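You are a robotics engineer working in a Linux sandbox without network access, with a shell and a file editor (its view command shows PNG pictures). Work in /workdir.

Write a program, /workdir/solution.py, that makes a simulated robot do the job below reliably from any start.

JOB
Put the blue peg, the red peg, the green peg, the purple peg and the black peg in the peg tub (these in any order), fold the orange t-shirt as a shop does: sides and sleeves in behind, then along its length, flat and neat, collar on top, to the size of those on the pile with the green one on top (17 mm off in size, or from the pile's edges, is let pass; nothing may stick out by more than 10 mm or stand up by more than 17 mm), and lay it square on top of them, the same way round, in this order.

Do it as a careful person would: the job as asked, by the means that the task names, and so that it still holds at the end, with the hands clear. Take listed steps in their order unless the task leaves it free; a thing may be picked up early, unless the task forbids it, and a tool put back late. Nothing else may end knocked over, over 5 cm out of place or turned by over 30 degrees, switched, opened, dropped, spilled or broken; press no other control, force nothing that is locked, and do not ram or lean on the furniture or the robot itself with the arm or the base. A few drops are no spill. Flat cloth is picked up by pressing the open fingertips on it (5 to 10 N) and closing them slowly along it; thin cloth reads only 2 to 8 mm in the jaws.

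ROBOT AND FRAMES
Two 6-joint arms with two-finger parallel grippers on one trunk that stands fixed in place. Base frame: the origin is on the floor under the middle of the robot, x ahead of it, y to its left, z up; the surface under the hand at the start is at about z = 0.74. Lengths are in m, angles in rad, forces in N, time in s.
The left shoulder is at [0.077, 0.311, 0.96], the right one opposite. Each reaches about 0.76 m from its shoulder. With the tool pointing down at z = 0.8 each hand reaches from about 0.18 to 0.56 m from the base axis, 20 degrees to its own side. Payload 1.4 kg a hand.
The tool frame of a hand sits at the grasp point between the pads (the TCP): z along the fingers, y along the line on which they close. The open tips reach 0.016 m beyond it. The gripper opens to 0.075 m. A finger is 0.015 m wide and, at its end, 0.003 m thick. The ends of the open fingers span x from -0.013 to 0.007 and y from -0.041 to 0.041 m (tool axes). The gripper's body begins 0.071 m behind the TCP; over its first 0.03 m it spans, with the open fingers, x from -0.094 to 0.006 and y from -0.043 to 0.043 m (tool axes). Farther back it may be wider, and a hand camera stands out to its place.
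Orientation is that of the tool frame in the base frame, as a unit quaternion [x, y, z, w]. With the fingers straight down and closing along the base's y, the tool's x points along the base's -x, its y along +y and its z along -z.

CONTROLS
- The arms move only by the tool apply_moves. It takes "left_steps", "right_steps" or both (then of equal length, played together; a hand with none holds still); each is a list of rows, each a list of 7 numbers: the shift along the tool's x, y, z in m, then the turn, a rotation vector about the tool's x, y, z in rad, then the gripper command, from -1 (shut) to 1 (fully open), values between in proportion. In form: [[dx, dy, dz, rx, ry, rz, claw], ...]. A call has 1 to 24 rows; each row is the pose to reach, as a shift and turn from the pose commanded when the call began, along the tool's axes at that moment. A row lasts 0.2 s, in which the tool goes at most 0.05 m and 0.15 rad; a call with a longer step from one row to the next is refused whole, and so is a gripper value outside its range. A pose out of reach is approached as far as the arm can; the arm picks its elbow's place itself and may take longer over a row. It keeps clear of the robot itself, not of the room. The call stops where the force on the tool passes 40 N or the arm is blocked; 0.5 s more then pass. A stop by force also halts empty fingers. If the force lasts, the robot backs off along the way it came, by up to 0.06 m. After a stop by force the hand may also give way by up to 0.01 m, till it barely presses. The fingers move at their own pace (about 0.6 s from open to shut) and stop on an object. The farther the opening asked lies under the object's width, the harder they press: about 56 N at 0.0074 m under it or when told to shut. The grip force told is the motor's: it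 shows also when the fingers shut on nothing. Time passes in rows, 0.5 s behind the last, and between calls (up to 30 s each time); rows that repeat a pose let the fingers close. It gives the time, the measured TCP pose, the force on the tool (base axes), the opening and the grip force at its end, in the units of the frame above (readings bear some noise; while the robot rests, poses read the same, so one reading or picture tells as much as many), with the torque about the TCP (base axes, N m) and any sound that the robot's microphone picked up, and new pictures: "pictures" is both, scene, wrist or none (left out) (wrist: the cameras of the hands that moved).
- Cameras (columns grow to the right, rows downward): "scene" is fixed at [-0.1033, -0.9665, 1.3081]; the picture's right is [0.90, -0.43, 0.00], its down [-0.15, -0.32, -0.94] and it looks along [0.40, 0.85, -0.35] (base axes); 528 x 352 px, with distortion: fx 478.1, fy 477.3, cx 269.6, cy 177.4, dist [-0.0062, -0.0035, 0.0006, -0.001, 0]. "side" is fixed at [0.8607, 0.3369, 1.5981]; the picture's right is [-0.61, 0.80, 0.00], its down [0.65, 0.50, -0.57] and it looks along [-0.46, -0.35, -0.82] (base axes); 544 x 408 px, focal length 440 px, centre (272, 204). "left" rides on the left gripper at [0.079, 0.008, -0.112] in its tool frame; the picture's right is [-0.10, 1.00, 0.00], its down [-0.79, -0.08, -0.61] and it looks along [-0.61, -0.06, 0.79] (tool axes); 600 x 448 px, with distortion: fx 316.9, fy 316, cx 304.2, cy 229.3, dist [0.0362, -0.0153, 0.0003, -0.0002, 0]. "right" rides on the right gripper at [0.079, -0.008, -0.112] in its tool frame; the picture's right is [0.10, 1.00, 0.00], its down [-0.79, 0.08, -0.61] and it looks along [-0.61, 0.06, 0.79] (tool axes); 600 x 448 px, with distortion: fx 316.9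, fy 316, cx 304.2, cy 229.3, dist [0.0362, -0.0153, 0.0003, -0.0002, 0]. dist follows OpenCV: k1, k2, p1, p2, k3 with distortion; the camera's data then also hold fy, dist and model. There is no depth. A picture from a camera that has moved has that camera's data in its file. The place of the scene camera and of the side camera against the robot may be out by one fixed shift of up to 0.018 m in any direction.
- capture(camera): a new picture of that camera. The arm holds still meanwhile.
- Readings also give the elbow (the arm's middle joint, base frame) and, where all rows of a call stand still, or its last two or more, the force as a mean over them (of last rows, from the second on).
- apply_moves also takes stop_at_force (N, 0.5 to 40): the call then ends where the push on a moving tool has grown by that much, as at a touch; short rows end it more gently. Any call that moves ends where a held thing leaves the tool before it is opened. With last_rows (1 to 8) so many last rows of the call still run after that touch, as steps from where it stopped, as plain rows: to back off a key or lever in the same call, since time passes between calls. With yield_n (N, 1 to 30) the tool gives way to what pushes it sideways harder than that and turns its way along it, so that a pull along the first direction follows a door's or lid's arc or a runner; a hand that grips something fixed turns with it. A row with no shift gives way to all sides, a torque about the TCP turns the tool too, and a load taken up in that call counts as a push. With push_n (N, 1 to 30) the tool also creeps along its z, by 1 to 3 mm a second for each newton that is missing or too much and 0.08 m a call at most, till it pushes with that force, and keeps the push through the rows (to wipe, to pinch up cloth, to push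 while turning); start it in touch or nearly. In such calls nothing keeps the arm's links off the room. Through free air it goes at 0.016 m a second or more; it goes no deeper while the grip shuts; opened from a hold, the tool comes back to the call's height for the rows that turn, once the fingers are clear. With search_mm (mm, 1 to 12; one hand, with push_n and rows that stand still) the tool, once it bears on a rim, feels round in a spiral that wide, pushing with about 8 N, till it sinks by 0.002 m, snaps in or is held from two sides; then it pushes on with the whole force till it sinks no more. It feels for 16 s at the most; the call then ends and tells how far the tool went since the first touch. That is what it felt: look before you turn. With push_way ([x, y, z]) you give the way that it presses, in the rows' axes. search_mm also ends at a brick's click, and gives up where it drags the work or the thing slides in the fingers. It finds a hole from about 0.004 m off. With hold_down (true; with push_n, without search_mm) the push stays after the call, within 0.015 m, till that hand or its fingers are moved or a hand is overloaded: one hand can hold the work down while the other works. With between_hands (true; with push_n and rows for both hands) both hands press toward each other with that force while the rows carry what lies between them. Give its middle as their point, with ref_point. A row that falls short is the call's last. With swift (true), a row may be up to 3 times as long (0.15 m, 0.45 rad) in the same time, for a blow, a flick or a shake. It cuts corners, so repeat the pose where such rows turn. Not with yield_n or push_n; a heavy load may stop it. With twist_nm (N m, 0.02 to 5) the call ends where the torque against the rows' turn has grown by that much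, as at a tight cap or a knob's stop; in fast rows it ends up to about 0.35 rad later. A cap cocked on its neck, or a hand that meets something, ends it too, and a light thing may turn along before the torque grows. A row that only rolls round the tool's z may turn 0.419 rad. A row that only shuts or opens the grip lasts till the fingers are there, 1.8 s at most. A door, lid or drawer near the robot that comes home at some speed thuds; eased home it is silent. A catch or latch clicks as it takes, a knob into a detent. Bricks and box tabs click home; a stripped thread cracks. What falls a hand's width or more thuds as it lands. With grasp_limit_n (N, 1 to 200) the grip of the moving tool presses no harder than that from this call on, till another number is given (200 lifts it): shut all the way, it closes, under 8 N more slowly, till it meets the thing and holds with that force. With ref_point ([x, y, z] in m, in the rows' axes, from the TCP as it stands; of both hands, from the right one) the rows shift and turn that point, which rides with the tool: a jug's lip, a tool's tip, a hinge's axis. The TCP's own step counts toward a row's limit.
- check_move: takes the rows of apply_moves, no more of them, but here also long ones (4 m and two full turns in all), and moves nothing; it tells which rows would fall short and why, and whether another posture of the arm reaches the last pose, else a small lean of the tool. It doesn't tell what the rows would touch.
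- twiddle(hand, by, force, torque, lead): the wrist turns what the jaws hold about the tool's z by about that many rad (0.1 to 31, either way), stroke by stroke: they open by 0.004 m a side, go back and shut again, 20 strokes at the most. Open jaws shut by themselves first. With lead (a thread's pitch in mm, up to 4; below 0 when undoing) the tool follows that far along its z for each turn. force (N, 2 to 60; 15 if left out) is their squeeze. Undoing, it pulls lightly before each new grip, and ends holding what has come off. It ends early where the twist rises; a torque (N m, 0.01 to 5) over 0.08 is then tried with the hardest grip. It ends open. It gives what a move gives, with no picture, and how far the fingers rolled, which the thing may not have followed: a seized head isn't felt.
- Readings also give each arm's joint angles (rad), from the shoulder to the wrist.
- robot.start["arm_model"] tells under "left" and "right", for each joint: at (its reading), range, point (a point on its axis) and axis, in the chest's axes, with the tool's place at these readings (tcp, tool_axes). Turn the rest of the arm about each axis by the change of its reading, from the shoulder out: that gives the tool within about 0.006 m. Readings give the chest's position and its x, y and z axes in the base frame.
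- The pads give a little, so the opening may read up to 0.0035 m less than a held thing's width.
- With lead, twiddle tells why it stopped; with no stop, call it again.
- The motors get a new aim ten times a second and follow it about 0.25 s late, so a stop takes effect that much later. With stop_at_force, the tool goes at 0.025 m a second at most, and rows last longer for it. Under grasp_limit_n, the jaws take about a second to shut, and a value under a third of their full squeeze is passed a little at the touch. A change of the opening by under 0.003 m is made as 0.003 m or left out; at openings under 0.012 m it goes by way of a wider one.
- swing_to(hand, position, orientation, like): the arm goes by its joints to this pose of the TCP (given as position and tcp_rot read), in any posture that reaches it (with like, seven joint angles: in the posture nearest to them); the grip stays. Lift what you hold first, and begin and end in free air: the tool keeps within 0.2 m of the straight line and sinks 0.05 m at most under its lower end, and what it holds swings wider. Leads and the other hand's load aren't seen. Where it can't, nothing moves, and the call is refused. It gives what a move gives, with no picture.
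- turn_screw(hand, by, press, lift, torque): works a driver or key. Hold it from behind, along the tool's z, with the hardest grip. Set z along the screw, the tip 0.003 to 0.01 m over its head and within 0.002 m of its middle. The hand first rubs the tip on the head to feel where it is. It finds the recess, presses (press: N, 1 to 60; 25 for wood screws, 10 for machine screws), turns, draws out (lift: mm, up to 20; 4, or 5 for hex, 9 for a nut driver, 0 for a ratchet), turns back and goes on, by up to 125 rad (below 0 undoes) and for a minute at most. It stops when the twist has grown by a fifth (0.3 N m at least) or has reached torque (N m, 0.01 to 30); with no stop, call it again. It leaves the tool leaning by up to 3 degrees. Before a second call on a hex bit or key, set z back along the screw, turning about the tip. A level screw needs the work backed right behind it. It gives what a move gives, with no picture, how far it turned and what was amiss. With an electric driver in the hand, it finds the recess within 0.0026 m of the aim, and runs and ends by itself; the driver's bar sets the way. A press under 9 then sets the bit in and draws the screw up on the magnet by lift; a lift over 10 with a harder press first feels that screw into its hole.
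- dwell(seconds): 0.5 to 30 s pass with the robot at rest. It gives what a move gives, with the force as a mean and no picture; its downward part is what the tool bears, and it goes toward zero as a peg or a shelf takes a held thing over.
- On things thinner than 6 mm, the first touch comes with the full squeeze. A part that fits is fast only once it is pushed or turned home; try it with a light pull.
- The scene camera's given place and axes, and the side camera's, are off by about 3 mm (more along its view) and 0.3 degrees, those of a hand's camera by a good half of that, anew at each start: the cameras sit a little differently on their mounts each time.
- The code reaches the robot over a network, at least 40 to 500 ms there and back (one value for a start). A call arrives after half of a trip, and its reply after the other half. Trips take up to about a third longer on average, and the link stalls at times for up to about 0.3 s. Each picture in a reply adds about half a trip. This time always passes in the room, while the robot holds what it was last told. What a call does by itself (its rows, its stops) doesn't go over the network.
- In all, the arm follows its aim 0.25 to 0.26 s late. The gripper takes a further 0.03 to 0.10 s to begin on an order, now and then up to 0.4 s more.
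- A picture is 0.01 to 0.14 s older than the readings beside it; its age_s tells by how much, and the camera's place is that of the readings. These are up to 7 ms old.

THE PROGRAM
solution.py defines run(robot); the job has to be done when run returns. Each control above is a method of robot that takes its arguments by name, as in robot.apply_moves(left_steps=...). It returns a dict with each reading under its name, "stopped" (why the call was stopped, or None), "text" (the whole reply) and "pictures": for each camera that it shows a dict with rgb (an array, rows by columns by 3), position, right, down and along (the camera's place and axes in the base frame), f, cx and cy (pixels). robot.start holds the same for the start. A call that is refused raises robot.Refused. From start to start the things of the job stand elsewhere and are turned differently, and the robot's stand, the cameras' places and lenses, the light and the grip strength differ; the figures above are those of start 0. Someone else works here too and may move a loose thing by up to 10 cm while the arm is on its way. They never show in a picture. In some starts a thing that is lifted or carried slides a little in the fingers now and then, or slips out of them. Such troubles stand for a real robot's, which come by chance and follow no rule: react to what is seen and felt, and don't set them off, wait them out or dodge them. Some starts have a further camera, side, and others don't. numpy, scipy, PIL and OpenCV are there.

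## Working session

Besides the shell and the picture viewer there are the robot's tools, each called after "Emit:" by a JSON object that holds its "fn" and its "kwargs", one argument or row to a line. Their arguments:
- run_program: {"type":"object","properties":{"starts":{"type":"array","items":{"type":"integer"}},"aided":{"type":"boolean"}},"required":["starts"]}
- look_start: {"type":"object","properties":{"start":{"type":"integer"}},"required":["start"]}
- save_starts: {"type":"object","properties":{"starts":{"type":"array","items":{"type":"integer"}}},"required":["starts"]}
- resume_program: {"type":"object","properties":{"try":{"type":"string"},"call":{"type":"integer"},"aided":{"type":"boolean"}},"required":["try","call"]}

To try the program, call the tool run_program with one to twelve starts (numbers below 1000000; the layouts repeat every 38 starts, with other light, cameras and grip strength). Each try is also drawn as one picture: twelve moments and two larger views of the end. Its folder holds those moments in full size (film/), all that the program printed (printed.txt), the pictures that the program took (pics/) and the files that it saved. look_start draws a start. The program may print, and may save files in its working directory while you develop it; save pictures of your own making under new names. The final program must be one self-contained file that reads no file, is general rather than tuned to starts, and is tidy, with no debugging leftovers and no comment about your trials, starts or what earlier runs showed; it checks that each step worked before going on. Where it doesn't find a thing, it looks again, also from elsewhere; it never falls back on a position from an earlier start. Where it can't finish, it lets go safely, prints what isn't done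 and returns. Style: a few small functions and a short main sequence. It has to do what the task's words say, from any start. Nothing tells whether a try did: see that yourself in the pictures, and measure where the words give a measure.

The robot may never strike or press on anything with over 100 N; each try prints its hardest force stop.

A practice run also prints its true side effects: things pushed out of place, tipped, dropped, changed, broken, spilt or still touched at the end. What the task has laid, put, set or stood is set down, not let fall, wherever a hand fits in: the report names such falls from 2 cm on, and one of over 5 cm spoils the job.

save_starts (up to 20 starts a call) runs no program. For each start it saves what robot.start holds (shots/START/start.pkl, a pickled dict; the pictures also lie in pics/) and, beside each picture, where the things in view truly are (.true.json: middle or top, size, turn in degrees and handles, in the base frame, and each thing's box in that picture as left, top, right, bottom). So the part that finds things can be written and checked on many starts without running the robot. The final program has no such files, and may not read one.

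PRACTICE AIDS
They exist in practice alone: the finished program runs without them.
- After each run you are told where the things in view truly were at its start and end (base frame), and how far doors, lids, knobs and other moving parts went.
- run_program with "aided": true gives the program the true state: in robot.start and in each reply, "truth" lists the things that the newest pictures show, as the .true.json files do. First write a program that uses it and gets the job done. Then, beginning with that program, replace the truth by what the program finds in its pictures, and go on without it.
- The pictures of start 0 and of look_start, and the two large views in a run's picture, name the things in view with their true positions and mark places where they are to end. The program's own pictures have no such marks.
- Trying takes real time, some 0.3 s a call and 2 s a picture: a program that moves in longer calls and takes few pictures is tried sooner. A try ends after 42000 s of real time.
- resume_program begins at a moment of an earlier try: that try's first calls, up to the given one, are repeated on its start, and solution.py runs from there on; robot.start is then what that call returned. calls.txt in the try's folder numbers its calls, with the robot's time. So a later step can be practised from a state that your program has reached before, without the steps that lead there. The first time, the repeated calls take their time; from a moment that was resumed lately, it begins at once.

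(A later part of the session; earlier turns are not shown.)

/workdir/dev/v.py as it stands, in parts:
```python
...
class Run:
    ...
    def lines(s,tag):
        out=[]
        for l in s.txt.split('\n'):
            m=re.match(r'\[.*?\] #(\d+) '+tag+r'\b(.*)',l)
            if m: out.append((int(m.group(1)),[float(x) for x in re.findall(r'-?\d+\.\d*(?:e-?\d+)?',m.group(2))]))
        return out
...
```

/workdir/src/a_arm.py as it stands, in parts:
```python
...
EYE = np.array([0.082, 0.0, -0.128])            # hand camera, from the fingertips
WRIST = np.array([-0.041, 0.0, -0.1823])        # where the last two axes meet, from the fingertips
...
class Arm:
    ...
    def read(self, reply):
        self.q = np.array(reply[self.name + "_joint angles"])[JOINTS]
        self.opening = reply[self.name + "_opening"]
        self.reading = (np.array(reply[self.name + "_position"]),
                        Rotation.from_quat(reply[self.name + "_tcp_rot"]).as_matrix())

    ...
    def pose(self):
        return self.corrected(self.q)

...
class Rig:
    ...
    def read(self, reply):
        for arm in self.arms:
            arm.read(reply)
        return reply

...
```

```bash
cd /workdir; for n in 110 100 77 111 97 103 86 101; do echo == $n; sed -n '/LAID/,$p' runs/017_start$n/dev.txt | grep -v ' packet ' | cut -c1-200; done
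```

```text
== 110
[491.9|5598] #277 LAID [0.0069 0.0005] 9.3297 [0.2295 0.1973]
[491.9|5598] saved laid call 277
[492.8|5602] #279 home [ 0.0453 -0.2922] 12.945
[492.8|5602] #279 push [ 0.4113 -0.2257  0.18  ] to [ 0.5096 -0.5091 -1.5369] of 26 26 aside -0.0204 slip 0.2686
[509.8|5841] #284 pushed err [1.5 3.9 1.2] tilt 30 Fz 1.9 open 0.0749 grip 0.1
[520.6|5874] #291 home [0.073  0.0067] 2.7639
[520.6|5874] #291 push [ 0.4352 -0.5119  0.0023] to [ 0.5069 -0.5052 -0.046 ] of 7 7 aside -0.0072 slip 0.1225
[527.1|5891] STOPPED 294 stopped in row 5 (right hand): the force on the tool passed its limit at 49 N (the reading
[528.6|5895] #296 pushed err [-0.2 -0.9  0.2] tilt 42 Fz 1.3 open 0.0749 grip 0.0
[530.1|5912] STOPPED 298 stopped in row 3 (right hand): the force on the tool passed its limit at 48 N (the reading
[536.8|5938] #304 home [0.0751 0.0046] 3.1556
[536.8|5938] #304 push [ 0.4332 -0.5103  0.0091] to [ 0.505  -0.5053 -0.046 ] of 7 7 aside -0.003 slip 0.0944
[543.6|5956] STOPPED 307 stopped in row 5 (right hand): the force on the tool passed its limit at 54 N (the reading
[545.2|5960] #309 pushed err [ 1.  -0.9  1.3] tilt 42 Fz 0.0 open 0.0749 grip 0.1
[546.6|5976] STOPPED 311 stopped in row 3 (right hand): the force on the tool passed its limit at 47 N (the reading
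[553.2|6001] #317 home [0.0764 0.0036] 3.3394
[553.2|6001] #317 push [ 0.4318 -0.5096  0.0123] to [ 0.5157 -0.5046 -0.046 ] of 8 8 aside -0.0025 slip 0.0849
[560.1|6018] STOPPED 320 stopped in row 5 (right hand): the force on the tool passed its limit at 50 N (the reading
[561.6|6023] #322 pushed err [ 0.5 -0.4  0.3] tilt 43 Fz 0.8 open 0.0749 grip 0.0
[562.9|6033] STOPPED 324 stopped in row 3 (right hand): the force on the tool passed its limit at 53 N (the reading
[569.7|6053] #330 home [0.0764 0.0034] 3.4364
[569.7|6053] #330 push [ 0.4318 -0.5096  0.014 ] to [ 0.5157 -0.5046 -0.046 ] of 8 8 aside -0.002 slip 0.0832
[576.4|6070] STOPPED 333 stopped in row 4 (right hand): the force on the tool passed its limit at 40 N (the reading
[578.0|6074] #335 pushed err [-0.7 -0.1 -0.2] tilt 46 Fz 0.6 open 0.0749 grip 0.0
[579.3|6078] STOPPED 337 stopped in row 3 (right hand): the force on the tool passed its limit at 54 N (the reading
[583.9|6091] FINISHED
== 100
[651.9|6700] #295 LAID [0.0001 0.0088] -2.4816 [0.2281 0.1963]
[651.9|6700] saved laid call 295
[653.9|6706] #297 home [ 0.1863 -0.4185] 1.3201
[653.9|6706] #297 push [ 0.4021 -0.2215 -0.0052] to [ 0.5227 -0.4962 -1.4571] of 26 26 aside -0.036 slip 0.3212
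[671.2|6856] #301 pushed err [1.7 2.6 2.4] tilt 30 Fz 2.9 open 0.075 grip 0.1
[685.1|6889] #308 home [ 0.1573 -0.1333] -1.8561
[685.1|6889] #308 push [ 0.4373 -0.4984 -0.0606] to [ 0.5846 -0.6014 -0.2282] of 17 -1 aside 0.0395 slip -0.45
[686.9|6894] #310 home [ 0.1564 -0.1366] -1.3539
[686.9|6894] #310 push [ 0.4371 -0.4965 -0.0519] to [ 0.5851 -0.5984 -0.2282] of 17 -1 aside 0.0395 slip -0.45
[688.8|6898] #312 home [ 0.156 -0.137] -1.261
[688.8|6898] #312 push [ 0.4373 -0.4963 -0.0502] to [ 0.5854 -0.598  -0.2282] of 17 -1 aside 0.0395 slip -0.45
[690.8|6903] #314 home [ 0.1554 -0.1375] -0.9994
[690.8|6903] #314 push [ 0.4373 -0.4965 -0.0457] to [ 0.5858 -0.5977 -0.2282] of 17 -1 aside 0.0395 slip -0.45
[696.5|6914] FINISHED
== 77
[565.5|6082] #328 LAID [ 0.0004 -0.0051] -6.1847 [0.2292 0.1859]
[565.5|6082] saved laid call 328
[566.4|6086] #330 home [ 0.0656 -0.3477] 20.5155
[566.4|6086] #330 push [ 0.3907 -0.2344 -0.1011] to [ 0.4162 -0.5333 -1.83  ] of 26 26 aside -0.024 slip 0.3079
[582.4|6282] #335 pushed err [ 4.1 -1.5  0.6] tilt 33 Fz -0.2 open 0.0745 grip 0.1
[591.8|6310] #340 home [ 0.0312 -0.0433] 11.5193
[591.8|6310] #340 push [ 0.4017 -0.5372 -0.2581] to [ 0.4108 -0.5843 -1.83  ] of 5 5 aside -0.0454 slip 0.45
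[599.7|6349] #343 pushed err [ 5.3  0.9 -2.4] tilt 45 Fz 2.8 open 0.0745 grip 0.1
[604.4|6370] #347 home [0.0268 0.0087] 4.3771
[604.4|6370] #347 push [ 0.3927 -0.585  -0.3828] to [ 0.4286 -0.5875 -0.3708] of 4 4 aside -0.0389 slip 0.304
[609.4|6381] STOPPED 349 stopped in row 1 (right hand): the force on the tool passed its limit at 48 N (the reading
[612.2|6388] STOPPED 352 stopped in row 4 (right hand): the force on the tool passed its limit at 52 N (the reading
[613.7|6391] #354 pushed err [-0.2 -0.5  0.3] tilt 43 Fz -0.1 open 0.0749 grip 0.1
[619.5|6430] #360 home [0.0189 0.0096] 4.4779
[624.3|6440] FINISHED
== 111
[598.9|5854] #315 LAID [0.0076 0.0052] 5.2076 [0.2262 0.1889]
[598.9|5854] saved laid call 315
[600.0|5858] #317 home [ 0.1501 -0.3518] -6.1405
[600.0|5858] #317 push [ 0.4025 -0.2317 -0.0849] to [ 0.4964 -0.5166 -1.5485] of 26 26 aside -0.0348 slip 0.3136
[617.2|6087] #322 pushed err [ 0.3 -2.1  6.1] tilt 31 Fz 4.1 open 0.0751 grip 0.0
[627.3|6123] #327 home [ 0.027 -0.077] 3.7813
[627.3|6123] #327 push [ 0.4885 -0.5206  0.0883] to [ 0.5232 -0.5971 -1.4458] of 8 8 aside -0.0348 slip 0.3093
[634.7|6197] #330 pushed err [-0.4  1.   2.9] tilt 46 Fz 2.3 open 0.0748 grip 0.0
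[639.1|6241] #334 home [0.0025 0.0052] 12.1064
[643.2|6250] FINISHED
== 97
[673.7|6021] #363 LAID [0.0046 0.0037] 8.1918 [0.2248 0.1987]
[673.7|6021] saved laid call 363
[674.8|6025] #365 home [-0.0221 -0.337 ] 15.1654
[674.8|6025] #365 push [ 0.3918 -0.2339  0.1244] to [ 0.4095 -0.5333 -1.7111] of 26 26 aside 0.0007 slip 0.1004
[691.5|6228] #370 pushed err [ -6.7   2.8 -10. ] tilt 30 Fz -2.5 open 0.075 grip 0.0
[702.2|6283] #377 home [ 0.0255 -0.0473] 10.7357
[702.2|6283] #377 push [ 0.384  -0.5249  0.047 ] to [ 0.4131 -0.5773 -1.5111] of 6 6 aside -0.0478 slip 0.45
[709.0|6326] #380 pushed err [ 2.7 -0.6 -3.2] tilt 46 Fz 1.9 open 0.075 grip 0.1
[713.5|6363] #384 home [ 0.0097 -0.0007] 20.1011
[717.5|6373] FINISHED
== 103
[503.4|5184] #297 LAID [0.0028 0.0061] 3.226 [0.2314 0.1891]
[503.4|5184] saved laid call 297
[504.3|5188] #299 home [ 0.007  -0.3499] -3.2348
[504.3|5188] #299 push [ 0.3904 -0.2251  0.0219] to [ 0.4029 -0.5249 -1.4925] of 26 26 aside 0.0008 slip -0.0311
[520.8|5404] #304 pushed err [-0.8 -3.2  7.5] tilt 33 Fz 2.5 open 0.075 grip 0.1
[530.2|5434] #309 home [-0.0257 -0.0391] 4.6921
[530.2|5434] #309 push [ 0.4241 -0.5321  0.1602] to [ 0.4094 -0.5778 -1.4706] of 5 5 aside 0.0576 slip -0.45
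[536.6|5496] #312 pushed err [6.  2.3 4.1] tilt 46 Fz 2.1 open 0.0747 grip 0.2
[541.0|5544] #316 home [-0.0131  0.0102] 1.8986
[544.6|5553] FINISHED
== 86
[668.7|6806] #307 LAID [-0.0023  0.011 ] 3.3278 [0.2323 0.1944]
[668.7|6806] saved laid call 307
[670.7|6811] #309 home [ 0.0353 -0.3981] -21.8642
[670.7|6811] #309 push [ 0.3865 -0.2227  0.0779] to [ 0.4322 -0.4949 -1.1479] of 26 24 aside -0.0058 slip -0.0915
[689.2|6954] #314 pushed err [-5.9 -3.   0.7] tilt 32 Fz -1.1 open 0.0751 grip 0.1
[700.6|7021] #319 home [-0.0293 -0.1316] -5.3094
[700.6|7021] #319 push [ 0.4328 -0.4835  0.3668] to [ 0.4523 -0.614  -1.1229] of 12 12 aside 0.02 slip -0.2763
[710.0|7106] #322 pushed err [ 0.   2.4 -3.5] tilt 45 Fz 3.4 open 0.0747 grip 0.1
[716.1|7158] #326 home [-0.0121 -0.0123] 0.715
[720.1|7165] FINISHED
== 101
[536.3|5734] #316 LAID [ 0.0026 -0.0025] 4.5167 [0.2213 0.1971]
[536.3|5734] saved laid call 316
[537.1|5738] #318 home [ 0.1293 -0.3844] -33.3283
[537.1|5738] #318 push [ 0.3907 -0.2365  0.0503] to [ 0.4873 -0.4822 -1.1905] of 26 23 aside -0.0282 slip 0.1444
[554.2|5951] #325 pushed err [-10.3  -2.2  -4.8] tilt 30 Fz -1.9 open 0.0746 grip 0.2
[565.2|5985] #332 home [ 0.0272 -0.1429] -8.8643
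[565.2|5985] #332 push [ 0.4494 -0.4995  0.4773] to [ 0.5382 -0.6128 -0.9388] of 13 13 aside -0.022 slip 0.1061
[573.3|6095] #335 pushed err [ 5.6 -4.   8.7] tilt 47 Fz 1.4 open 0.075 grip 0.1
[577.8|6128] #339 home [-0.0097 -0.0069] 2.6346
[580.5|6135] FINISHED
```

```bash
cd /workdir; ls runs/017_start109 runs/017_start109/film; cat > dev/q1.py <<'E'
exec(open('/workdir/dev/v.py').read())
for name,a,b in (('017_start109',310,315),('017_start93',330,335),('017_start110',291,299),('017_start77',347,356)):
    r=Run(name); arm=r.arms['right']; print(name, [v for k,v in r.lines('slide')][0][3])
    for i in range(a,b):
        n,kw,rep=r.log[i]
        if 'right_opening' not in rep or n=='capture': continue
        arm.read(rep); p,R=arm.pose()
        print(i+1,n,len(kw.get('right_steps',[])),'tip',p.round(3),'eye',(p+R@EYE).round(3),'wrist',(p+R@WRIST).round(3),'elbow',rep['right_elbow'],'F',rep['right_contact_force'],'T',rep['right_wrist_torque'],'q',arm.q.round(2),(rep['stopped'] or '')[:200])
E
python3 dev/q1.py
```

```text
runs/017_start109:
calls.txt
dev.txt
film
film.png
laid.pkl
log.pkl
near.pkl
packet.pkl
pics
printed.txt
s01_shirt.jpg
s02_shirt.jpg
s03_shirt.jpg
s04_shirt.jpg
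s05_shirt.jpg
s06_shirt.jpg
s07_shirt.jpg
s08_shirt.jpg
s09_touch.jpg
s10_touch.jpg
s11_shut.jpg
s12_shut.jpg
s13_carried.jpg
s14_carried.jpg
s15_carried.jpg
s16_carried.jpg
s17_carried.jpg
s18_carried.jpg
s19_base.jpg
s20_carried.jpg
s21_carried.jpg
s22_packet.jpg
s23_packet.jpg
s24_packet.jpg
s25_touch.jpg
s26_touch.jpg
s27_shut.jpg
s28_shut.jpg
s29_carried.jpg
s30_carried.jpg
s31_carried.jpg
s32_carried.jpg
s33_carried.jpg
s34_carried.jpg
s35_carried.jpg
s36_carried.jpg
s37_packet.jpg
s38_packet.jpg
s39_pushed.jpg
s40_packet.jpg
s41_packet.jpg
s42_pushed.jpg
s43_packet.jpg
s44_packet.jpg
s45_pushed.jpg
s46_packet.jpg
s47_packet.jpg
s48_pushed.jpg
s49_packet.jpg
s50_packet.jpg
s51_pushed.jpg
solution.py
strip.pkl

runs/017_start109/film:
00_0s.png
01_26s.png
02_57s.png
03_81s.png
04_105s.png
05_133s.png
06_176s.png
07_224s.png
08_283s.png
09_350s.png
10_461s.png
11_563s.png
017_start109 0.2439
311 apply_moves 17 tip [ 0.211 -0.791  0.748] eye [ 0.063 -0.782  0.782] wrist [ 0.112 -0.788  0.907] elbow [0.0902, -0.55, 1.0861] F [0.2, 0.2, 0.8] T [0.11, 0.01, -0.03] q [-1.45  1.08  1.18  0.76  0.8  -1.33] 
312 apply_moves 1 tip [ 0.213 -0.799  0.75 ] eye [ 0.065 -0.789  0.783] wrist [ 0.114 -0.79   0.908] elbow [0.0909, -0.5498, 1.086] F [0.0, 0.7, 0.5] T [0.1, 0.02, -0.08] q [-1.45  1.08  1.18  0.72  0.8  -1.33] 
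313 apply_moves 9 tip [ 0.24  -0.795  0.749] eye [ 0.1   -0.767  0.802] wrist [ 0.164 -0.78   0.919] elbow [0.115, -0.538, 1.0992] F [-15.1, -3.1, 9.0] T [0.41, -0.01, 0.7] q [-1.34  1.02  1.25  0.6   0.98 -1.07] 
315 apply_moves 2 tip [ 0.239 -0.794  0.752] eye [ 0.097 -0.771  0.8  ] wrist [ 0.158 -0.775  0.919] elbow [0.1119, -0.5348, 1.1051] F [-6.2, -7.5, 1.7] T [0.19, 0.1, 0.17] q [-1.35  0.99  1.31  0.55  0.95 -1.13] 
017_start93 0.2913
331 apply_moves 18 tip [ 0.228 -0.684  0.749] eye [ 0.08  -0.688  0.783] wrist [ 0.13  -0.69   0.908] elbow [0.09, -0.4981, 1.1529] F [0.8, -0.4, 0.9] T [0.07, 0.06, -0.04] q [-1.42  0.75  1.8   0.44  0.78 -1.43] 
332 apply_moves 1 tip [ 0.23 -0.69  0.75] eye [ 0.082 -0.694  0.783] wrist [ 0.131 -0.692  0.908] elbow [0.0901, -0.4969, 1.1539] F [0.1, -1.6, 0.4] T [0.09, 0.08, -0.03] q [-1.42  0.75  1.8   0.41  0.78 -1.44] 
333 apply_moves 13 tip [ 0.31  -0.686  0.747] eye [ 0.176 -0.647  0.808] wrist [ 0.245 -0.67   0.922] elbow [0.141, -0.4738, 1.1599] F [-20.5, 11.9, 22.1] T [-0.66, 0.46, -0.63] q [-1.13  0.71  1.84  0.14  1.11 -0.78] 
335 apply_moves 2 tip [ 0.305 -0.685  0.749] eye [ 0.167 -0.652  0.802] wrist [ 0.231 -0.667  0.919] elbow [0.1351, -0.4719, 1.1638] F [-7.0, -3.0, 5.8] T [0.0, 0.26, -0.55] q [-1.16  0.69  1.89  0.08  1.06 -0.85] 
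017_start110 0.296
292 apply_moves 17 tip [ 0.274 -0.509  0.745] eye [ 0.127 -0.511  0.781] wrist [ 0.178 -0.515  0.905] elbow [0.115, -0.409, 1.2039] F [0.7, -1.2, 1.9] T [0.05, 0.05, -0.05] q [-1.1   0.4   2.59 -0.25  0.89 -0.92] 
293 apply_moves 1 tip [ 0.281 -0.521  0.75 ] eye [ 0.132 -0.521  0.782] wrist [ 0.18  -0.519  0.907] elbow [0.1152, -0.4081, 1.204] F [0.0, 0.0, -1.8] T [0.05, 0.1, -0.01] q [-1.1   0.39  2.59 -0.3   0.89 -0.92] 
294 apply_moves 10 tip [ 0.289 -0.522  0.748] eye [ 0.143 -0.513  0.789] wrist [ 0.198 -0.521  0.911] elbow [0.1211, -0.406, 1.2031] F [0.2, -0.2, 2.2] T [0.04, 0.09, -0.01] q [-1.04  0.4   2.55 -0.27  0.96 -0.78] stopped in row 5 (right hand): the force on the tool passed its limit at 49 N (the readings are from after the stop); the commanded pose is now the measured one
295 swing_to 0 tip [ 0.289 -0.522  0.748] eye [ 0.143 -0.513  0.789] wrist [ 0.198 -0.521  0.911] elbow [0.1211, -0.406, 1.2031] F [-0.2, 0.7, 1.5] T [0.03, 0.04, -0.05] q [-1.04  0.4   2.55 -0.27  0.96 -0.78] 
296 swing_to 0 tip [ 0.289 -0.523  0.748] eye [ 0.143 -0.513  0.789] wrist [ 0.197 -0.522  0.911] elbow [0.1211, -0.406, 1.2031] F [1.2, -0.1, 1.3] T [0.04, 0.0, 0.0] q [-1.05  0.4   2.55 -0.27  0.96 -0.78] 
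298 apply_moves 3 tip [ 0.286 -0.522  0.748] eye [ 0.152 -0.499  0.817] wrist [ 0.229 -0.511  0.926] elbow [0.1269, -0.3889, 1.2081] F [-0.7, -1.2, 2.5] T [0.08, 0.07, -0.02] q [-0.92  0.35  2.49 -0.14  1.21 -0.65] stopped in row 3 (right hand): the force on the tool passed its limit at 48 N (the readings are from after the stop); the commanded pose is now the measured one
299 swing_to 0 tip [ 0.286 -0.522  0.748] eye [ 0.151 -0.499  0.816] wrist [ 0.228 -0.512  0.926] elbow [0.1269, -0.3889, 1.2081] F [-0.7, -0.9, 2.5] T [0.11, 0.09, -0.02] q [-0.93  0.35  2.49 -0.14  1.21 -0.65] 
017_start77 0.2157
348 apply_moves 16 tip [ 0.229 -0.549  0.753] eye [ 0.091 -0.495  0.788] wrist [ 0.137 -0.518  0.912] elbow [0.1061, -0.4092, 1.205] F [-10.3, 11.7, 26.7] T [-0.9, 0.43, -0.49] q [-1.17  0.38  2.7  -0.44  1.06 -0.7 ] 
349 apply_moves 1 tip [ 0.228 -0.548  0.754] eye [ 0.09  -0.494  0.788] wrist [ 0.135 -0.517  0.912] elbow [0.1049, -0.409, 1.205] F [-2.1, 4.2, 9.3] T [-0.45, 0.21, -0.22] q [-1.18  0.38  2.7  -0.46  1.05 -0.7 ] stopped in row 1 (right hand): the force on the tool passed its limit at 48 N (the readings are from after the stop); the commanded pose is now the measured one
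350 swing_to 0 tip [ 0.228 -0.547  0.753] eye [ 0.09  -0.493  0.788] wrist [ 0.135 -0.517  0.912] elbow [0.1049, -0.409, 1.205] F [-2.6, 3.9, 8.7] T [-0.39, 0.16, -0.19] q [-1.18  0.38  2.7  -0.46  1.05 -0.7 ] 
351 swing_to 0 tip [ 0.228 -0.548  0.754] eye [ 0.09  -0.493  0.788] wrist [ 0.135 -0.517  0.913] elbow [0.1049, -0.409, 1.205] F [-2.8, 3.1, 5.9] T [-0.42, 0.16, -0.19] q [-1.18  0.38  2.7  -0.46  1.05 -0.7 ] 
352 apply_moves 8 tip [ 0.23  -0.55   0.754] eye [ 0.095 -0.489  0.792] wrist [ 0.14  -0.518  0.915] elbow [0.1059, -0.406, 1.206] F [-0.5, 3.6, 4.7] T [-0.21, 0.07, -0.16] q [-1.16  0.37  2.69 -0.44  1.1  -0.63] stopped in row 4 (right hand): the force on the tool passed its limit at 52 N (the readings are from after the stop); the commanded pose is now the measured one
353 swing_to 0 tip [ 0.23  -0.55   0.754] eye [ 0.095 -0.491  0.792] wrist [ 0.14  -0.518  0.915] elbow [0.1059, -0.406, 1.206] F [0.4, 1.1, 1.6] T [0.05, 0.01, -0.06] q [-1.16  0.37  2.69 -0.44  1.09 -0.64] 
354 swing_to 0 tip [ 0.229 -0.55   0.754] eye [ 0.095 -0.491  0.792] wrist [ 0.14  -0.518  0.915] elbow [0.1059, -0.4048, 1.2059] F [-0.1, 1.0, -0.1] T [-0.03, -0.04, 0.03] q [-1.16  0.37  2.69 -0.44  1.1  -0.64] 
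356 apply_moves 2 tip [ 0.276 -0.57   0.763] eye [ 0.141 -0.51   0.799] wrist [ 0.185 -0.538  0.923] elbow [0.124, -0.407, 1.2022] F [-3.5, 1.7, 3.4] T [0.0, -0.07, 0.13] q [-1.03  0.41  2.55 -0.39  1.16 -0.52] 
```

```bash
cd /workdir; sed -n '/^def stack/,$p' old/016/c_cloth.py; for d in runs/016_*; do echo $d; sed -n '/LAID/,$p' $d/dev.txt | cut -c1-190 | head -8; done
```

```text
def stack(rig, packet, edge):
    """Brings the pile within reach of both hands, lays the folded shirt over onto it, and slides it back."""
    turned, near = work_places(rig, edge)
    packet = move_to(rig, lambda guess: see_packet(rig, guess, TABLE)[0], see_packet(rig, packet, TABLE)[0], turned, TABLE + 0.015, 0.02)
    home = pile = find_pile(rig, [rig.obstacles["pile"][0]])
    see, top = lambda guess: find_pile(rig, [guess, home]), PILE_TOP
    try:
        pile = move_to(rig, see, pile, near, top, 0.018)
        note(rig, "probe", probe(rig, pile))
        save(rig, "near", packet=packet, pile=pile, home=home)
        aim, z = np.r_[placed(pile, (0, 0.003))[:2], pile[2]], TABLE
        for attempt in range(3):
            packet, size = lay_on_pile(rig, packet, z, aim)
            see, top, z = lambda guess: see_packet(rig, guess, PILE_TOP)[0], PILE_TOP + 0.018, PILE_TOP
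            u, v = np.abs(local(aim, packet))
            note(rig, "LAID", local(aim, packet), np.degrees(packet[2] - aim[2]), size)
            if max(u, v + 0.1 * abs(packet[2] - aim[2])) < P.get("good", 0.008) + 0.002 * attempt:
                break
    finally:
        put_down(rig)
        rig.park(rig.left)
        move_to(rig, see, see(pile), home, top, 0.027)
runs/016_start38
[562.8|5881] #333 LAID [-0.0078  0.0181] 7.1419 [0.2414 0.1995]
[563.9|5886] #335 packet [ 0.3701 -0.211   0.1338] [0.2409 0.2   ] fit [0.2342 0.1954] 0.0021 TRUE [0.369, -0.214]  top 0.818
[570.3|5907] #338 grip right [-0.1047 -0.0756] offset [0.0142 0.0098 0.    ]
[574.3|5919] #340 grip left [-0.119   0.0766] offset [ 0.0161 -0.006   0.    ]
[579.5|6104] #345 touch err [-2.9  2.2  8.6] tilt 26 Fz 22.6 open 0.0376 grip 0.1
[579.5|6109] #346 touch err [ 1.2 -3.   8.8] tilt 26 Fz 9.1 open 0.0379 grip 0.1
[581.7|6239] #348 shut err [-5.4  1.5  7.9] tilt 27 Fz 14.1 open 0.0061 grip 23.1
[581.7|6244] #349 shut err [-6.5 -3.5  9.5] tilt 25 Fz 7.4 open 0.0066 grip 21.9
runs/016_start39
[608.9|6243] #345 LAID [-0.0097  0.0032] 5.9185 [0.2382 0.2132]
[610.0|6247] #347 packet [ 0.3823 -0.2167  0.1124] [0.2363 0.2116] fit [0.2177 0.1894] 0.0023 TRUE [0.375, -0.217]  top 0.814
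[615.9|6265] #349 grip right [-0.1139 -0.0693] offset [0.0028 0.0025 0.    ]
[619.3|6277] #351 grip left [-0.1123  0.0751] offset [ 0.0035 -0.0198  0.    ]
[624.9|6410] #356 touch err [-2.4 -0.4  8.6] tilt 25 Fz 20.9 open 0.0448 grip 0.0
[624.9|6415] #357 touch err [ 0.4 -2.   9.1] tilt 26 Fz 9.4 open 0.0445 grip 0.1
[627.4|6569] #359 shut err [-14.7  -8.6   8. ] tilt 24 Fz 18.0 open 0.0065 grip 23.9
[627.4|6575] #360 shut err [-12.9 -11.4   8.7] tilt 27 Fz 5.2 open 0.0065 grip 27.8
runs/016_start48
[533.5|5725] #282 LAID [-0.0187  0.0103] 0.7997 [0.2426 0.2015]
[534.7|5730] #284 packet [ 0.3753 -0.251   0.0549] [0.2424 0.2809] fit [0.2736 0.2192] 0.0027 TRUE [0.364, -0.216]  top 0.815
[536.2|5736] #286 packet [ 0.3736 -0.2132 -0.0061] [0.2433 0.202 ] fit [0.2202 0.1939] 0.0012 TRUE [0.364, -0.216]  top 0.815
[537.7|5742] #288 packet [ 0.3754 -0.2493  0.0529] [0.2423 0.2786] fit [0.2689 0.2195] 0.0027 TRUE [0.364, -0.216]  top 0.815
[544.8|5767] #291 grip right [-0.1202 -0.0324] offset [ 0.0117 -0.0031  0.    ]
[548.8|5782] #293 grip left [-0.1125  0.1115] offset [-0.0042 -0.0123  0.    ]
[555.3|5992] #298 touch err [-14.9  -1.5   4.1] tilt 26 Fz 18.6 open 0.0443 grip 0.1
[555.3|6005] #299 touch err [-3.6  9.5  2. ] tilt 23 Fz 7.0 open 0.0445 grip 0.0
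runs/016_start49
[586.3|5548] #325 LAID [-0.0112  0.0024] 3.0394 [0.2529 0.2086]
[587.2|5553] #327 packet [ 0.3795 -0.2209 -0.0822] [0.2529 0.2078] fit [0.2376 0.1907] 0.0018 TRUE [0.37, -0.224]  top 0.816
[593.7|5572] #330 grip right [-0.1262 -0.0691] offset [ 0.0089 -0.0041  0.    ]
[597.1|5584] #332 grip left [-0.1228  0.0776] offset [ 0.0051 -0.0115  0.    ]
[602.6|5718] #337 touch err [-19.3   3.8  -6.5] tilt 25 Fz 1.5 open 0.0445 grip 0.1
[602.6|5724] #338 touch err [-1.9 -0.7  0.7] tilt 25 Fz 6.6 open 0.0445 grip 0.1
[605.0|5833] #340 shut err [-13.1   2.4  -7.9] tilt 25 Fz 1.0 open 0.0 grip 38.6
[605.0|5837] #341 shut err [ -9.8  10.6 -11.6] tilt 23 Fz -0.2 open 0.0 grip 39.5
runs/016_start55
[689.9|6916] #310 LAID [-0.0085  0.0047] -8.7116 [0.2452 0.2083]
[692.1|6924] #312 packet [ 0.3782 -0.233  -0.2307] [0.2559 0.2088] fit [0.2388 0.1936] 0.0019 TRUE [0.371, -0.23]  top 0.814
[700.1|6946] #315 grip right [-0.127  -0.0624] offset [0.0131 0.0032 0.    ]
[700.1|6946] #315 RETRY an edge of the shirt is not where it should be
[708.2|6965] #318 packet [ 0.3776 -0.2354 -0.2388] [0.2552 0.2082] fit [0.238  0.1928] 0.0017 TRUE [0.371, -0.23]  top 0.814
[716.0|6988] #321 grip right [-0.1271 -0.0616] offset [0.0098 0.0052 0.    ]
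[716.0|6988] #321 RETRY an edge of the shirt is not where it should be
[723.8|7007] #324 packet [ 0.3775 -0.2357 -0.2353] [0.2556 0.2082] fit [0.2384 0.1926] 0.0018 TRUE [0.371, -0.23]  top 0.814
runs/016_start59
runs/016_start62
[628.1|6253] #337 LAID [-0.0066  0.0096] -1.3439 [0.2364 0.2102]
[629.4|6258] #339 packet [ 0.3983 -0.2091 -0.0059] [0.2368 0.2099] fit [0.2194 0.1929] 0.0023 TRUE [0.391, -0.211]  top 0.816
[636.2|6281] #342 grip right [-0.1133 -0.0721] offset [ 0.0138 -0.0063  0.    ]
[639.9|6292] #344 grip left [-0.1083  0.077 ] offset [ 0.0123 -0.0096  0.    ]
[645.9|6440] #349 touch err [-5.6 -0.5  2.7] tilt 25 Fz 15.4 open 0.0375 grip 0.0
[645.9|6450] #350 touch err [ 0.4 -2.9  4.2] tilt 26 Fz 13.2 open 0.0379 grip 0.0
[649.1|6602] #352 shut err [-5.9  0.   3.9] tilt 26 Fz 12.3 open 0.0056 grip 44.4
[649.1|6613] #353 shut err [-5.   1.   4.5] tilt 24 Fz 7.2 open 0.0045 grip 58.5
runs/016_start63
[654.6|6323] #342 LAID [-0.0209 -0.0016] -4.0985 [0.2519 0.2112]
[655.8|6327] #344 packet [ 0.3607 -0.224  -0.2519] [0.2507 0.2102] fit [0.2351 0.1978] 0.0015 TRUE [0.348, -0.226]  top 0.815
[662.8|6345] #347 grip right [-0.121 -0.082] offset [0.008  0.0019 0.    ]
[662.8|6345] #347 RETRY an edge of the shirt is not where it should be
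[669.6|6363] #350 packet [ 0.358  -0.2243 -0.2503] [0.2507 0.2097] fit [0.2349 0.1974] 0.0016 TRUE [0.348, -0.226]  top 0.815
[676.5|6386] #353 grip right [-0.121 -0.082] offset [0.0106 0.0031 0.    ]
[676.5|6386] #353 RETRY an edge of the shirt is not where it should be
[683.6|6403] #356 packet [ 0.3583 -0.2246 -0.2506] [0.2509 0.2097] fit [0.2347 0.1973] 0.0016 TRUE [0.348, -0.226]  top 0.815
runs/016_start65
[510.1|5145] #296 LAID [-0.0084  0.0001] -3.9363 [0.2594 0.2114]
[511.1|5148] #298 packet [ 0.385  -0.2236 -0.0624] [0.2588 0.2126] fit [0.2424 0.1935] 0.0017 TRUE [0.37, -0.217]  top 0.820
[517.4|5164] #301 grip right [-0.1282 -0.0738] offset [0.0141 0.0165 0.    ]
[521.0|5173] #303 grip left [-0.1245  0.0766] offset [0.0015 0.0026 0.    ]
[526.2|5356] #308 touch err [-9.7 -7.6  7.6] tilt 23 Fz 32.8 open 0.0442 grip 0.1
[526.2|5364] #309 touch err [-6.1 11.8 -6.5] tilt 23 Fz 4.5 open 0.0446 grip 0.1
[528.6|5486] #311 shut err [-12.2  -5.8  -8.5] tilt 23 Fz 0.7 open 0.0 grip 43.8
[528.6|5491] #312 shut err [ -7.2  12.7 -11.4] tilt 22 Fz 0.2 open 0.0 grip 43.8
runs/016_start71
[520.8|5977] #284 LAID [-0.0133  0.0015] -1.5027 [0.258  0.2058]
[522.0|5981] #286 packet [ 0.3696 -0.2277 -0.1877] [0.2569 0.2071] fit [0.2418 0.1886] 0.0017 TRUE [0.359, -0.223]  top 0.828
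[528.7|6002] #289 grip right [-0.1059 -0.0668] offset [0.0047 0.0225 0.    ]
[534.5|6019] #291 grip left [-0.1268  0.0776] offset [-0.0008 -0.0126  0.    ]
[540.5|6236] #296 touch err [-12.3   2.2   1.9] tilt 25 Fz 27.6 open 0.0368 grip 0.1
[540.5|6245] #297 touch err [ -6.9   8.5 -14. ] tilt 23 Fz 0.7 open 0.038 grip 0.0
[543.1|6325] #299 shut err [-15.8   1.5  -9.2] tilt 25 Fz 1.1 open 0.0016 grip 50.7
[543.1|6332] #300 shut err [ -6.8   7.1 -11.3] tilt 23 Fz 1.2 open 0.0 grip 38.5
runs/016_start72
[487.0|5354] #285 LAID [-0.0115 -0.0008] 6.4834 [0.2506 0.2093]
[488.1|5358] #287 packet [ 0.3871 -0.2229  0.1247] [0.2504 0.2096] fit [0.2356 0.1895] 0.0016 TRUE [0.379, -0.224]  top 0.815
[494.6|5378] #290 grip right [-0.1223 -0.0674] offset [0.0096 0.01   0.    ]
[498.5|5393] #292 grip left [-0.1245  0.0784] offset [ 0.0067 -0.0138  0.    ]
[503.7|5603] #297 touch err [-12.8  -3.7   6.9] tilt 25 Fz 23.9 open 0.0377 grip 0.0
[503.7|5607] #298 touch err [-14.4   9.7 -20.6] tilt 22 Fz 1.5 open 0.0377 grip 0.0
[505.8|5699] #300 shut err [-10.8  -0.2  -7.4] tilt 25 Fz 0.9 open 0.0 grip 44.0
[505.8|5702] #301 shut err [-11.3  14.6 -22.1] tilt 21 Fz 0.5 open 0.0 grip 42.5
runs/016_start73
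[559.2|5577] #308 LAID [-0.007  -0.0001] 3.8452 [0.2525 0.2239]
[560.2|5582] #310 packet [ 0.4017 -0.2259  0.0701] [0.2524 0.2237] fit [0.2359 0.2168] 0.0017 TRUE [0.398, -0.22]  top 0.816
[567.7|5637] #314 touch err [ -1.3  -0.2 -11.2] tilt 1 Fz 4.2 open 0.075 grip 0.0
[575.6|6103] #316 lag err [ -8.   15.4 -11.6] tilt 12 Fz 3.8 open 0.0748 grip 0.0
[577.0|6179] #317 dragged [-0.0015  0.001   0.0116] err [ -6.5  14.5 -11.5] tilt 12 Fz 4.2 open 0.0748 grip 0.1
[582.0|6249] #320 packet [ 0.5199 -0.5705  0.0274] [0.2368 0.2233] fit [0.2213 0.2177] 0.0019 TRUE [0.513, -0.567]  top 0.822
[586.4|6260] FINISHED
```

```bash
cd /workdir; for d in runs/017_*; do echo $d; sed -n '/saved packet/,/saved near/p' $d/dev.txt | grep -v 'saved' | cut -c14-175; done
```

```text
runs/017_start100
#227 packet [ 0.4777 -0.1498 -0.214 ] [0.2171 0.1899] fit [0.2079 0.1853] 0.0005 TRUE [0.468, -0.146]  top 0.782
#232 touch err [-6.7 -2.7 -6.2] tilt 1 Fz 8.5 open 0.0746 grip 0.2
#234 dragged [0.001  0.0086 0.0039] err [-1.1 -8.6 -3.8] tilt 1 Fz 6.5 open 0.0746 grip 0.0
#237 packet [ 0.3877 -0.0161  3.1832] [0.2206 0.1925] fit [0.2114 0.1886] 0.0007 TRUE [0.394, -0.02]  top 0.781
#242 pile [ 0.5863 -0.641  -0.0282] TRUE [0.596, -0.636] -93.0
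#248 touch err [-5.6  3.1 -0.1] tilt 29 Fz 7.1 open 0.0749 grip 0.1
#250 dragged [0.003  0.0067 0.0021] err [-3.  -6.7 -1.9] tilt 2 Fz 2.3 open 0.0749 grip 0.1
#256 pile [ 0.4024 -0.2306  0.0346] TRUE [0.407, -0.233] -89.0
runs/017_start101
#235 packet [ 0.4736 -0.1662  0.1191] [0.2204 0.1861] fit [0.2087 0.1784] 0.0003 TRUE [0.457, -0.164]  top 0.777
#240 touch err [-5.4 -1.8 -5.9] tilt 1 Fz 8.4 open 0.075 grip 0.0
#242 dragged [-0.0003  0.0121  0.0046] err [  0.2 -12.   -4.4] tilt 1 Fz 6.5 open 0.0749 grip 0.1
#245 packet [ 0.3979 -0.0239  3.1213] [0.2186 0.185 ] fit [0.2084 0.1811] 0.0009 TRUE [0.404, -0.021]  top 0.775
#247 packet [ 0.4029 -0.0213  3.1292] [0.217  0.1861] fit [0.2071 0.182 ] 0.0009 TRUE [0.404, -0.021]  top 0.775
#252 touch err [-1.9  0.4 -4.2] tilt 0 Fz 7.1 open 0.0746 grip 0.0
#253 dragged [-0.      0.0015  0.0031] err [ 0.1 -1.5 -2.9] tilt 1 Fz 3.8 open 0.0746 grip 0.1
#256 packet [ 0.3871 -0.0059  3.1717] [0.2189 0.1852] fit [0.2068 0.1812] 0.001 TRUE [0.395, -0.005]  top 0.775
#261 pile [ 0.5391 -0.6139  0.632 ] TRUE [0.534, -0.609] -57.0
#266 touch err [-2.5  4.8 -6.1] tilt 1 Fz 8.1 open 0.0747 grip 0.1
#268 dragged [0.0078 0.0093 0.0044] err [-7.7 -9.3 -4.3] tilt 2 Fz 5.8 open 0.0746 grip 0.0
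#274 pile [ 0.3862 -0.2331 -0.0495] TRUE [0.388, -0.236] -94.0
runs/017_start103
#225 packet [ 0.4124 -0.2451  0.0657] [0.2152 0.1828] fit [0.2025 0.1764] 0.0008 TRUE [0.4, -0.245]  top 0.777
#232 touch err [-3.8  1.  -6. ] tilt 1 Fz 5.4 open 0.075 grip 0.0
#234 dragged [0.0069 0.0052 0.0048] err [-6.8 -5.1 -4.7] tilt 2 Fz 4.5 open 0.075 grip 0.1
#237 packet [ 0.3331 -0.0045  3.1943] [0.2261 0.1867] fit [0.209  0.1794] 0.0011 TRUE [0.337, -0.004]  top 0.774
#242 pile [ 0.405  -0.5748  0.0783] TRUE [0.406, -0.569] -88.0
#248 touch err [-1.4  3.  -6.5] tilt 0 Fz 6.4 open 0.075 grip 0.0
#250 dragged [0.0012 0.0058 0.004 ] err [-1.2 -5.8 -3.9] tilt 1 Fz 3.2 open 0.075 grip 0.2
#256 pile [ 0.3866 -0.2312 -0.0371] TRUE [0.385, -0.228] -93.0
runs/017_start109
#215 packet [ 0.4311 -0.2056 -0.1364] [0.2205 0.1796] fit [0.2089 0.1739] 0.0008 TRUE [0.421, -0.202]  top 0.781
#222 touch err [-9.6 -1.  -3.7] tilt 2 Fz 8.6 open 0.0749 grip 0.1
#224 dragged [0.0014 0.0074 0.0037] err [-1.5 -7.5 -3.5] tilt 1 Fz 6.2 open 0.0746 grip 0.0
#227 packet [ 0.3383 -0.113   3.1664] [0.2273 0.1781] fit [0.219  0.1739] 0.0009 TRUE [0.349, -0.104]  top 0.779
#232 pile [ 0.4253 -0.765  -0.2269] TRUE [0.422, -0.757] -104.0
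#236 touch err [-4.4  4.  -0. ] tilt 19 Fz 11.0 open 0.0749 grip 0.0
#238 dragged [-0.0038  0.0099  0.0026] err [ 3.7 -9.8 -2.5] tilt 2 Fz 7.5 open 0.0746 grip 0.0
#244 pile [ 0.3978 -0.3236  0.062 ] TRUE [0.397, -0.323] -88.0
runs/017_start110
#211 packet [ 0.4856 -0.1365 -0.1507] [0.2231 0.1896] fit [0.2089 0.1819] 0.0015 TRUE [0.461, -0.135]  top 0.783
#216 touch err [-3.6 -0.  -5.2] tilt 0 Fz 8.1 open 0.0749 grip 0.1
#218 dragged [-0.      0.0081  0.0031] err [-0.1 -8.  -3.1] tilt 1 Fz 5.9 open 0.0745 grip 0.1
#221 packet [ 0.4142 -0.0082  3.1929] [0.2322 0.1882] fit [0.2175 0.1763] 0.0016 TRUE [0.416, -0.009]  top 0.782
#226 pile [ 0.5082 -0.5051 -0.046 ] TRUE [0.507, -0.5] -94.0
#229 touch err [ 1.1  0.6 -2.9] tilt 0 Fz 3.1 open 0.0749 grip 0.0
#231 dragged [-0.0032  0.0066  0.0019] err [ 3.2 -6.5 -1.9] tilt 1 Fz 5.5 open 0.0749 grip 0.0
#237 pile [ 0.4032 -0.2266  0.0034] TRUE [0.403, -0.23] -91.0
runs/017_start111
#232 packet [ 0.4776 -0.1567 -0.1267] [0.2132 0.1807] fit [0.207 0.174] 0.0008 TRUE [0.468, -0.156]  top 0.782
#236 touch err [-1.8  0.4 -5.6] tilt 1 Fz 5.8 open 0.0745 grip 0.1
#238 dragged [-0.0004  0.0059  0.0048] err [ 0.3 -6.  -4.7] tilt 1 Fz 4.1 open 0.0745 grip 0.1
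#241 packet [ 0.4024 -0.0055  3.1677] [0.2245 0.1835] fit [0.2143 0.1787] 0.0012 TRUE [0.409, -0.007]  top 0.781
#246 pile [ 0.5222 -0.5949  0.0223] TRUE [0.521, -0.592] -92.0
#250 touch err [-5.5  4.3 -4.6] tilt 9 Fz 8.2 open 0.0748 grip 0.1
#252 dragged [0.0075 0.0169 0.008 ] err [ -7.6 -16.9  -8. ] tilt 4 Fz 4.4 open 0.0751 grip 0.1
#258 pile [ 0.3935 -0.2596 -0.342 ] TRUE [0.395, -0.261] -112.0
#265 touch err [-4.8 -1.1 -5.4] tilt 1 Fz 6.2 open 0.0748 grip 0.1
#266 dragged [0.0024 0.0056 0.0039] err [-2.5 -5.6 -3.8] tilt 1 Fz 3.0 open 0.0748 grip 0.1
#272 pile [ 0.3938 -0.2354 -0.1766] TRUE [0.396, -0.236] -102.0
runs/017_start76
#233 packet [ 0.425  -0.2276  0.1075] [0.2233 0.1817] fit [0.2086 0.1774] 0.0008 TRUE [0.415, -0.227]  top 0.783
#239 touch err [-5.  -0.7 -5.6] tilt 1 Fz 7.6 open 0.075 grip 0.0
#241 dragged [0.001  0.0131 0.0026] err [ -1.  -13.   -2.5] tilt 2 Fz 6.1 open 0.0748 grip 0.0
#244 packet [ 0.3415 -0.0209  3.1758] [0.2269 0.1834] fit [0.2179 0.1796] 0.0007 TRUE [0.348, -0.02]  top 0.782
#249 pile [ 0.5437 -0.6874 -0.1918] TRUE [0.549, -0.685] -103.0
#255 touch err [-3.9  1.4  6.1] tilt 24 Fz 3.8 open 0.0748 grip 0.0
#257 dragged [-0.0049 -0.0004 -0.0049] err [5.  0.4 5. ] tilt 1 Fz 0.4 open 0.0748 grip 0.1
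[]  line 1366, in experiment
, packet, edge)
^^^^^^^^^^^^^^^
ion.py", line 1284, in stack
(rig, see, pile, home)
^^^^^^^^^^^^^^^^^^^^^^
ion.py", line 1209, in push_back
e(pile)
ion.py", line 1272, in <lambda>
bda guess: find_pile(rig, [guess, home])
           ~~~~~~~~~^^^^^^^^^^^^^^^^^^^^
ion.py", line 1134, in find_pile
arch(rig, rig.right, "pile with the green t-shirt", see_pile, places)
ion.py", line 635, in search
led(f"the {name} was not found")
iled: the pile with the green t-shirt was not found

runs/017_start77
#255 packet [ 0.4109 -0.2043 -0.0462] [0.2177 0.1911] fit [0.2028 0.1803] 0.0011 TRUE [0.402, -0.205]  top 0.777
#262 touch err [-2.1 -2.4 -2.3] tilt 1 Fz 7.0 open 0.0749 grip 0.1
#264 dragged [-0.0042  0.01    0.0003] err [  4.1 -10.1  -0.2] tilt 1 Fz 8.3 open 0.0745 grip 0.1
#267 packet [ 0.3422 -0.0025  3.1386] [0.2239 0.1971] fit [0.215  0.1918] 0.0006 TRUE [0.354, -0.006]  top 0.774
#272 pile [ 0.4208 -0.587  -0.4592] TRUE [0.418, -0.587] -118.0
#278 touch err [ 1.7 -2.9 -2.6] tilt 0 Fz 6.4 open 0.0749 grip 0.0
#280 dragged [-0.006   0.0075 -0.0007] err [ 5.9 -7.5  0.8] tilt 2 Fz 5.4 open 0.0749 grip 0.2
#286 pile [ 0.3902 -0.229   0.0055] TRUE [0.394, -0.23] -92.0
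runs/017_start86
#236 packet [ 0.4263 -0.1754  0.0371] [0.2304 0.1907] fit [0.2113 0.1862] 0.0011 TRUE [0.411, -0.173]  top 0.782
#241 touch err [-4.5 -1.9 -7.9] tilt 1 Fz 6.5 open 0.0751 grip 1.0
#243 dragged [-0.0006  0.0089  0.0057] err [ 0.6 -8.8 -5.5] tilt 1 Fz 5.4 open 0.0747 grip 0.1
#246 packet [ 0.346  -0.0118  3.1691] [0.2336 0.1918] fit [0.2158 0.1847] 0.0015 TRUE [0.352, -0.013]  top 0.779
#253 pile [ 0.4527 -0.6168  0.4595] TRUE [0.452, -0.612] -65.0
#258 touch err [-1.6  2.3 -4.9] tilt 1 Fz 12.0 open 0.0744 grip 0.1
#260 dragged [0.0009 0.0073 0.0054] err [-1.  -7.3 -5.3] tilt 2 Fz 4.9 open 0.0744 grip 0.0
#267 pile [ 0.389  -0.2337  0.0202] TRUE [0.389, -0.234] -90.0
runs/017_start87
#228 packet [ 0.4723 -0.1761 -0.2021] [0.2214 0.1858] fit [0.2152 0.1814] 0.0008 TRUE [0.459, -0.174]  top 0.778
#233 touch err [-3.7 -1.8 -6.6] tilt 1 Fz 7.1 open 0.0751 grip 0.0
#235 dragged [-0.0027  0.0091  0.0042] err [ 2.7 -9.2 -4. ] tilt 1 Fz 5.7 open 0.0748 grip 0.0
#238 packet [ 0.4024 -0.0191  3.2012] [0.2292 0.1828] fit [0.2136 0.1784] 0.0013 TRUE [0.407, -0.016]  top 0.775
#243 pile [ 0.5559 -0.7905 -0.259 ] TRUE [0.564, -0.784] -106.0
STOPPED 249 stopped in row 6 (right hand): the arm was blocked (hand on something outside); the comman
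#251 touch err [ 1.9 -1.4  2.8] tilt 49 Fz 1.7 open 0.0751 grip 0.1
#254 dragged [0.0008 0.0106 0.0063] err [ -0.9 -10.7  -6.1] tilt 3 Fz 3.7 open 0.0751 grip 0.0
#260 pile [ 0.3925 -0.2558 -0.4607] TRUE [0.393, -0.256] -117.0
#266 touch err [-0.8 -0.9 -6.2] tilt 0 Fz 7.9 open 0.0748 grip 0.1
#267 dragged [-0.0047  0.0066  0.0037] err [ 4.6 -6.6 -3.5] tilt 1 Fz 4.0 open 0.0748 grip 0.0
#273 pile [ 0.3886 -0.2395 -0.3553] TRUE [0.389, -0.239] -112.0
#279 touch err [-1.8 -1.1 -5.8] tilt 0 Fz 7.0 open 0.0751 grip 0.0
#280 dragged [-0.0024  0.0015  0.0052] err [ 2.3 -1.6 -5. ] tilt 0 Fz 4.7 open 0.0748 grip 0.1
#286 pile [ 0.392  -0.2343 -0.2539] TRUE [0.393, -0.235] -106.0
runs/017_start93
#213 packet [ 0.4646 -0.1795  0.0729] [0.2178 0.1815] fit [0.2059 0.1774] 0.0009 TRUE [0.462, -0.175]  top 0.781
#220 touch err [-4.2 -0.7 -5.5] tilt 0 Fz 6.6 open 0.0748 grip 0.1
#222 dragged [0.0004 0.0106 0.0025] err [ -0.5 -10.6  -2.3] tilt 1 Fz 5.0 open 0.0748 grip 0.1
#225 packet [ 0.3821 -0.0227  3.1639] [0.2267 0.188 ] fit [0.2118 0.1831] 0.0012 TRUE [0.388, -0.023]  top 0.781
#231 touch err [-3.2 -0.9 -3.5] tilt 0 Fz 6.5 open 0.075 grip 0.1
#232 dragged [0.01   0.0105 0.0027] err [-10.1 -10.5  -2.5] tilt 3 Fz 4.5 open 0.075 grip 0.0
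#235 packet [ 0.3837 -0.0129  3.1373] [0.2277 0.1886] fit [0.2177 0.184 ] 0.0012 TRUE [0.391, -0.014]  top 0.776
#240 pile [ 0.4915 -0.7044 -0.2163] TRUE [0.498, -0.701] -104.0
#244 touch err [ 0.4  1.4 -2.9] tilt 19 Fz 9.5 open 0.0744 grip 0.1
#246 dragged [-0.0014  0.0113  0.0064] err [  1.3 -11.3  -6.2] tilt 3 Fz 1.7 open 0.0748 grip 1.3
#252 pile [ 0.3952 -0.2517 -0.3703] TRUE [0.397, -0.253] -113.0
#259 touch err [ 0.2  0.2 -5.4] tilt 0 Fz 7.4 open 0.0748 grip 0.0
#260 dragged [-0.0008  0.0021  0.0037] err [ 0.8 -2.1 -3.6] tilt 0 Fz 2.4 open 0.075 grip 0.0
#266 pile [ 0.3938 -0.2307 -0.1442] TRUE [0.395, -0.232] -100.0
runs/017_start97
#279 packet [ 0.4156 -0.2313 -0.0869] [0.2164 0.1824] fit [0.2107 0.1746] 0.0009 TRUE [0.402, -0.234]  top 0.785
#286 touch err [-4.8  0.8 -9. ] tilt 1 Fz 4.3 open 0.075 grip 0.0
#288 dragged [0.0056 0.0102 0.0087] err [ -5.6 -10.3  -8.6] tilt 3 Fz 3.5 open 0.0749 grip 0.1
#291 packet [ 0.339  -0.0111  3.144 ] [0.2177 0.1849] fit [0.2125 0.1737] 0.0012 TRUE [0.341, -0.01]  top 0.785
#296 pile [ 0.4117 -0.571  -0.1403] TRUE [0.414, -0.57] -100.0
#302 touch err [ 0.2 -1.1 -8.5] tilt 0 Fz 4.1 open 0.0746 grip 0.2
#304 dragged [0.0001 0.0073 0.0071] err [-0.2 -7.4 -6.9] tilt 2 Fz 1.4 open 0.0748 grip 0.5
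#310 pile [ 0.389  -0.2495 -0.056 ] TRUE [0.388, -0.251] -94.0
#316 touch err [-7.4  0.4 -7.6] tilt 1 Fz 3.6 open 0.0748 grip 0.0
#317 dragged [0.0063 0.0075 0.0084] err [-6.4 -7.6 -8.2] tilt 2 Fz 5.5 open 0.0746 grip 0.0
#323 pile [ 0.3866 -0.2373 -0.0239] TRUE [0.385, -0.239] -93.0
```

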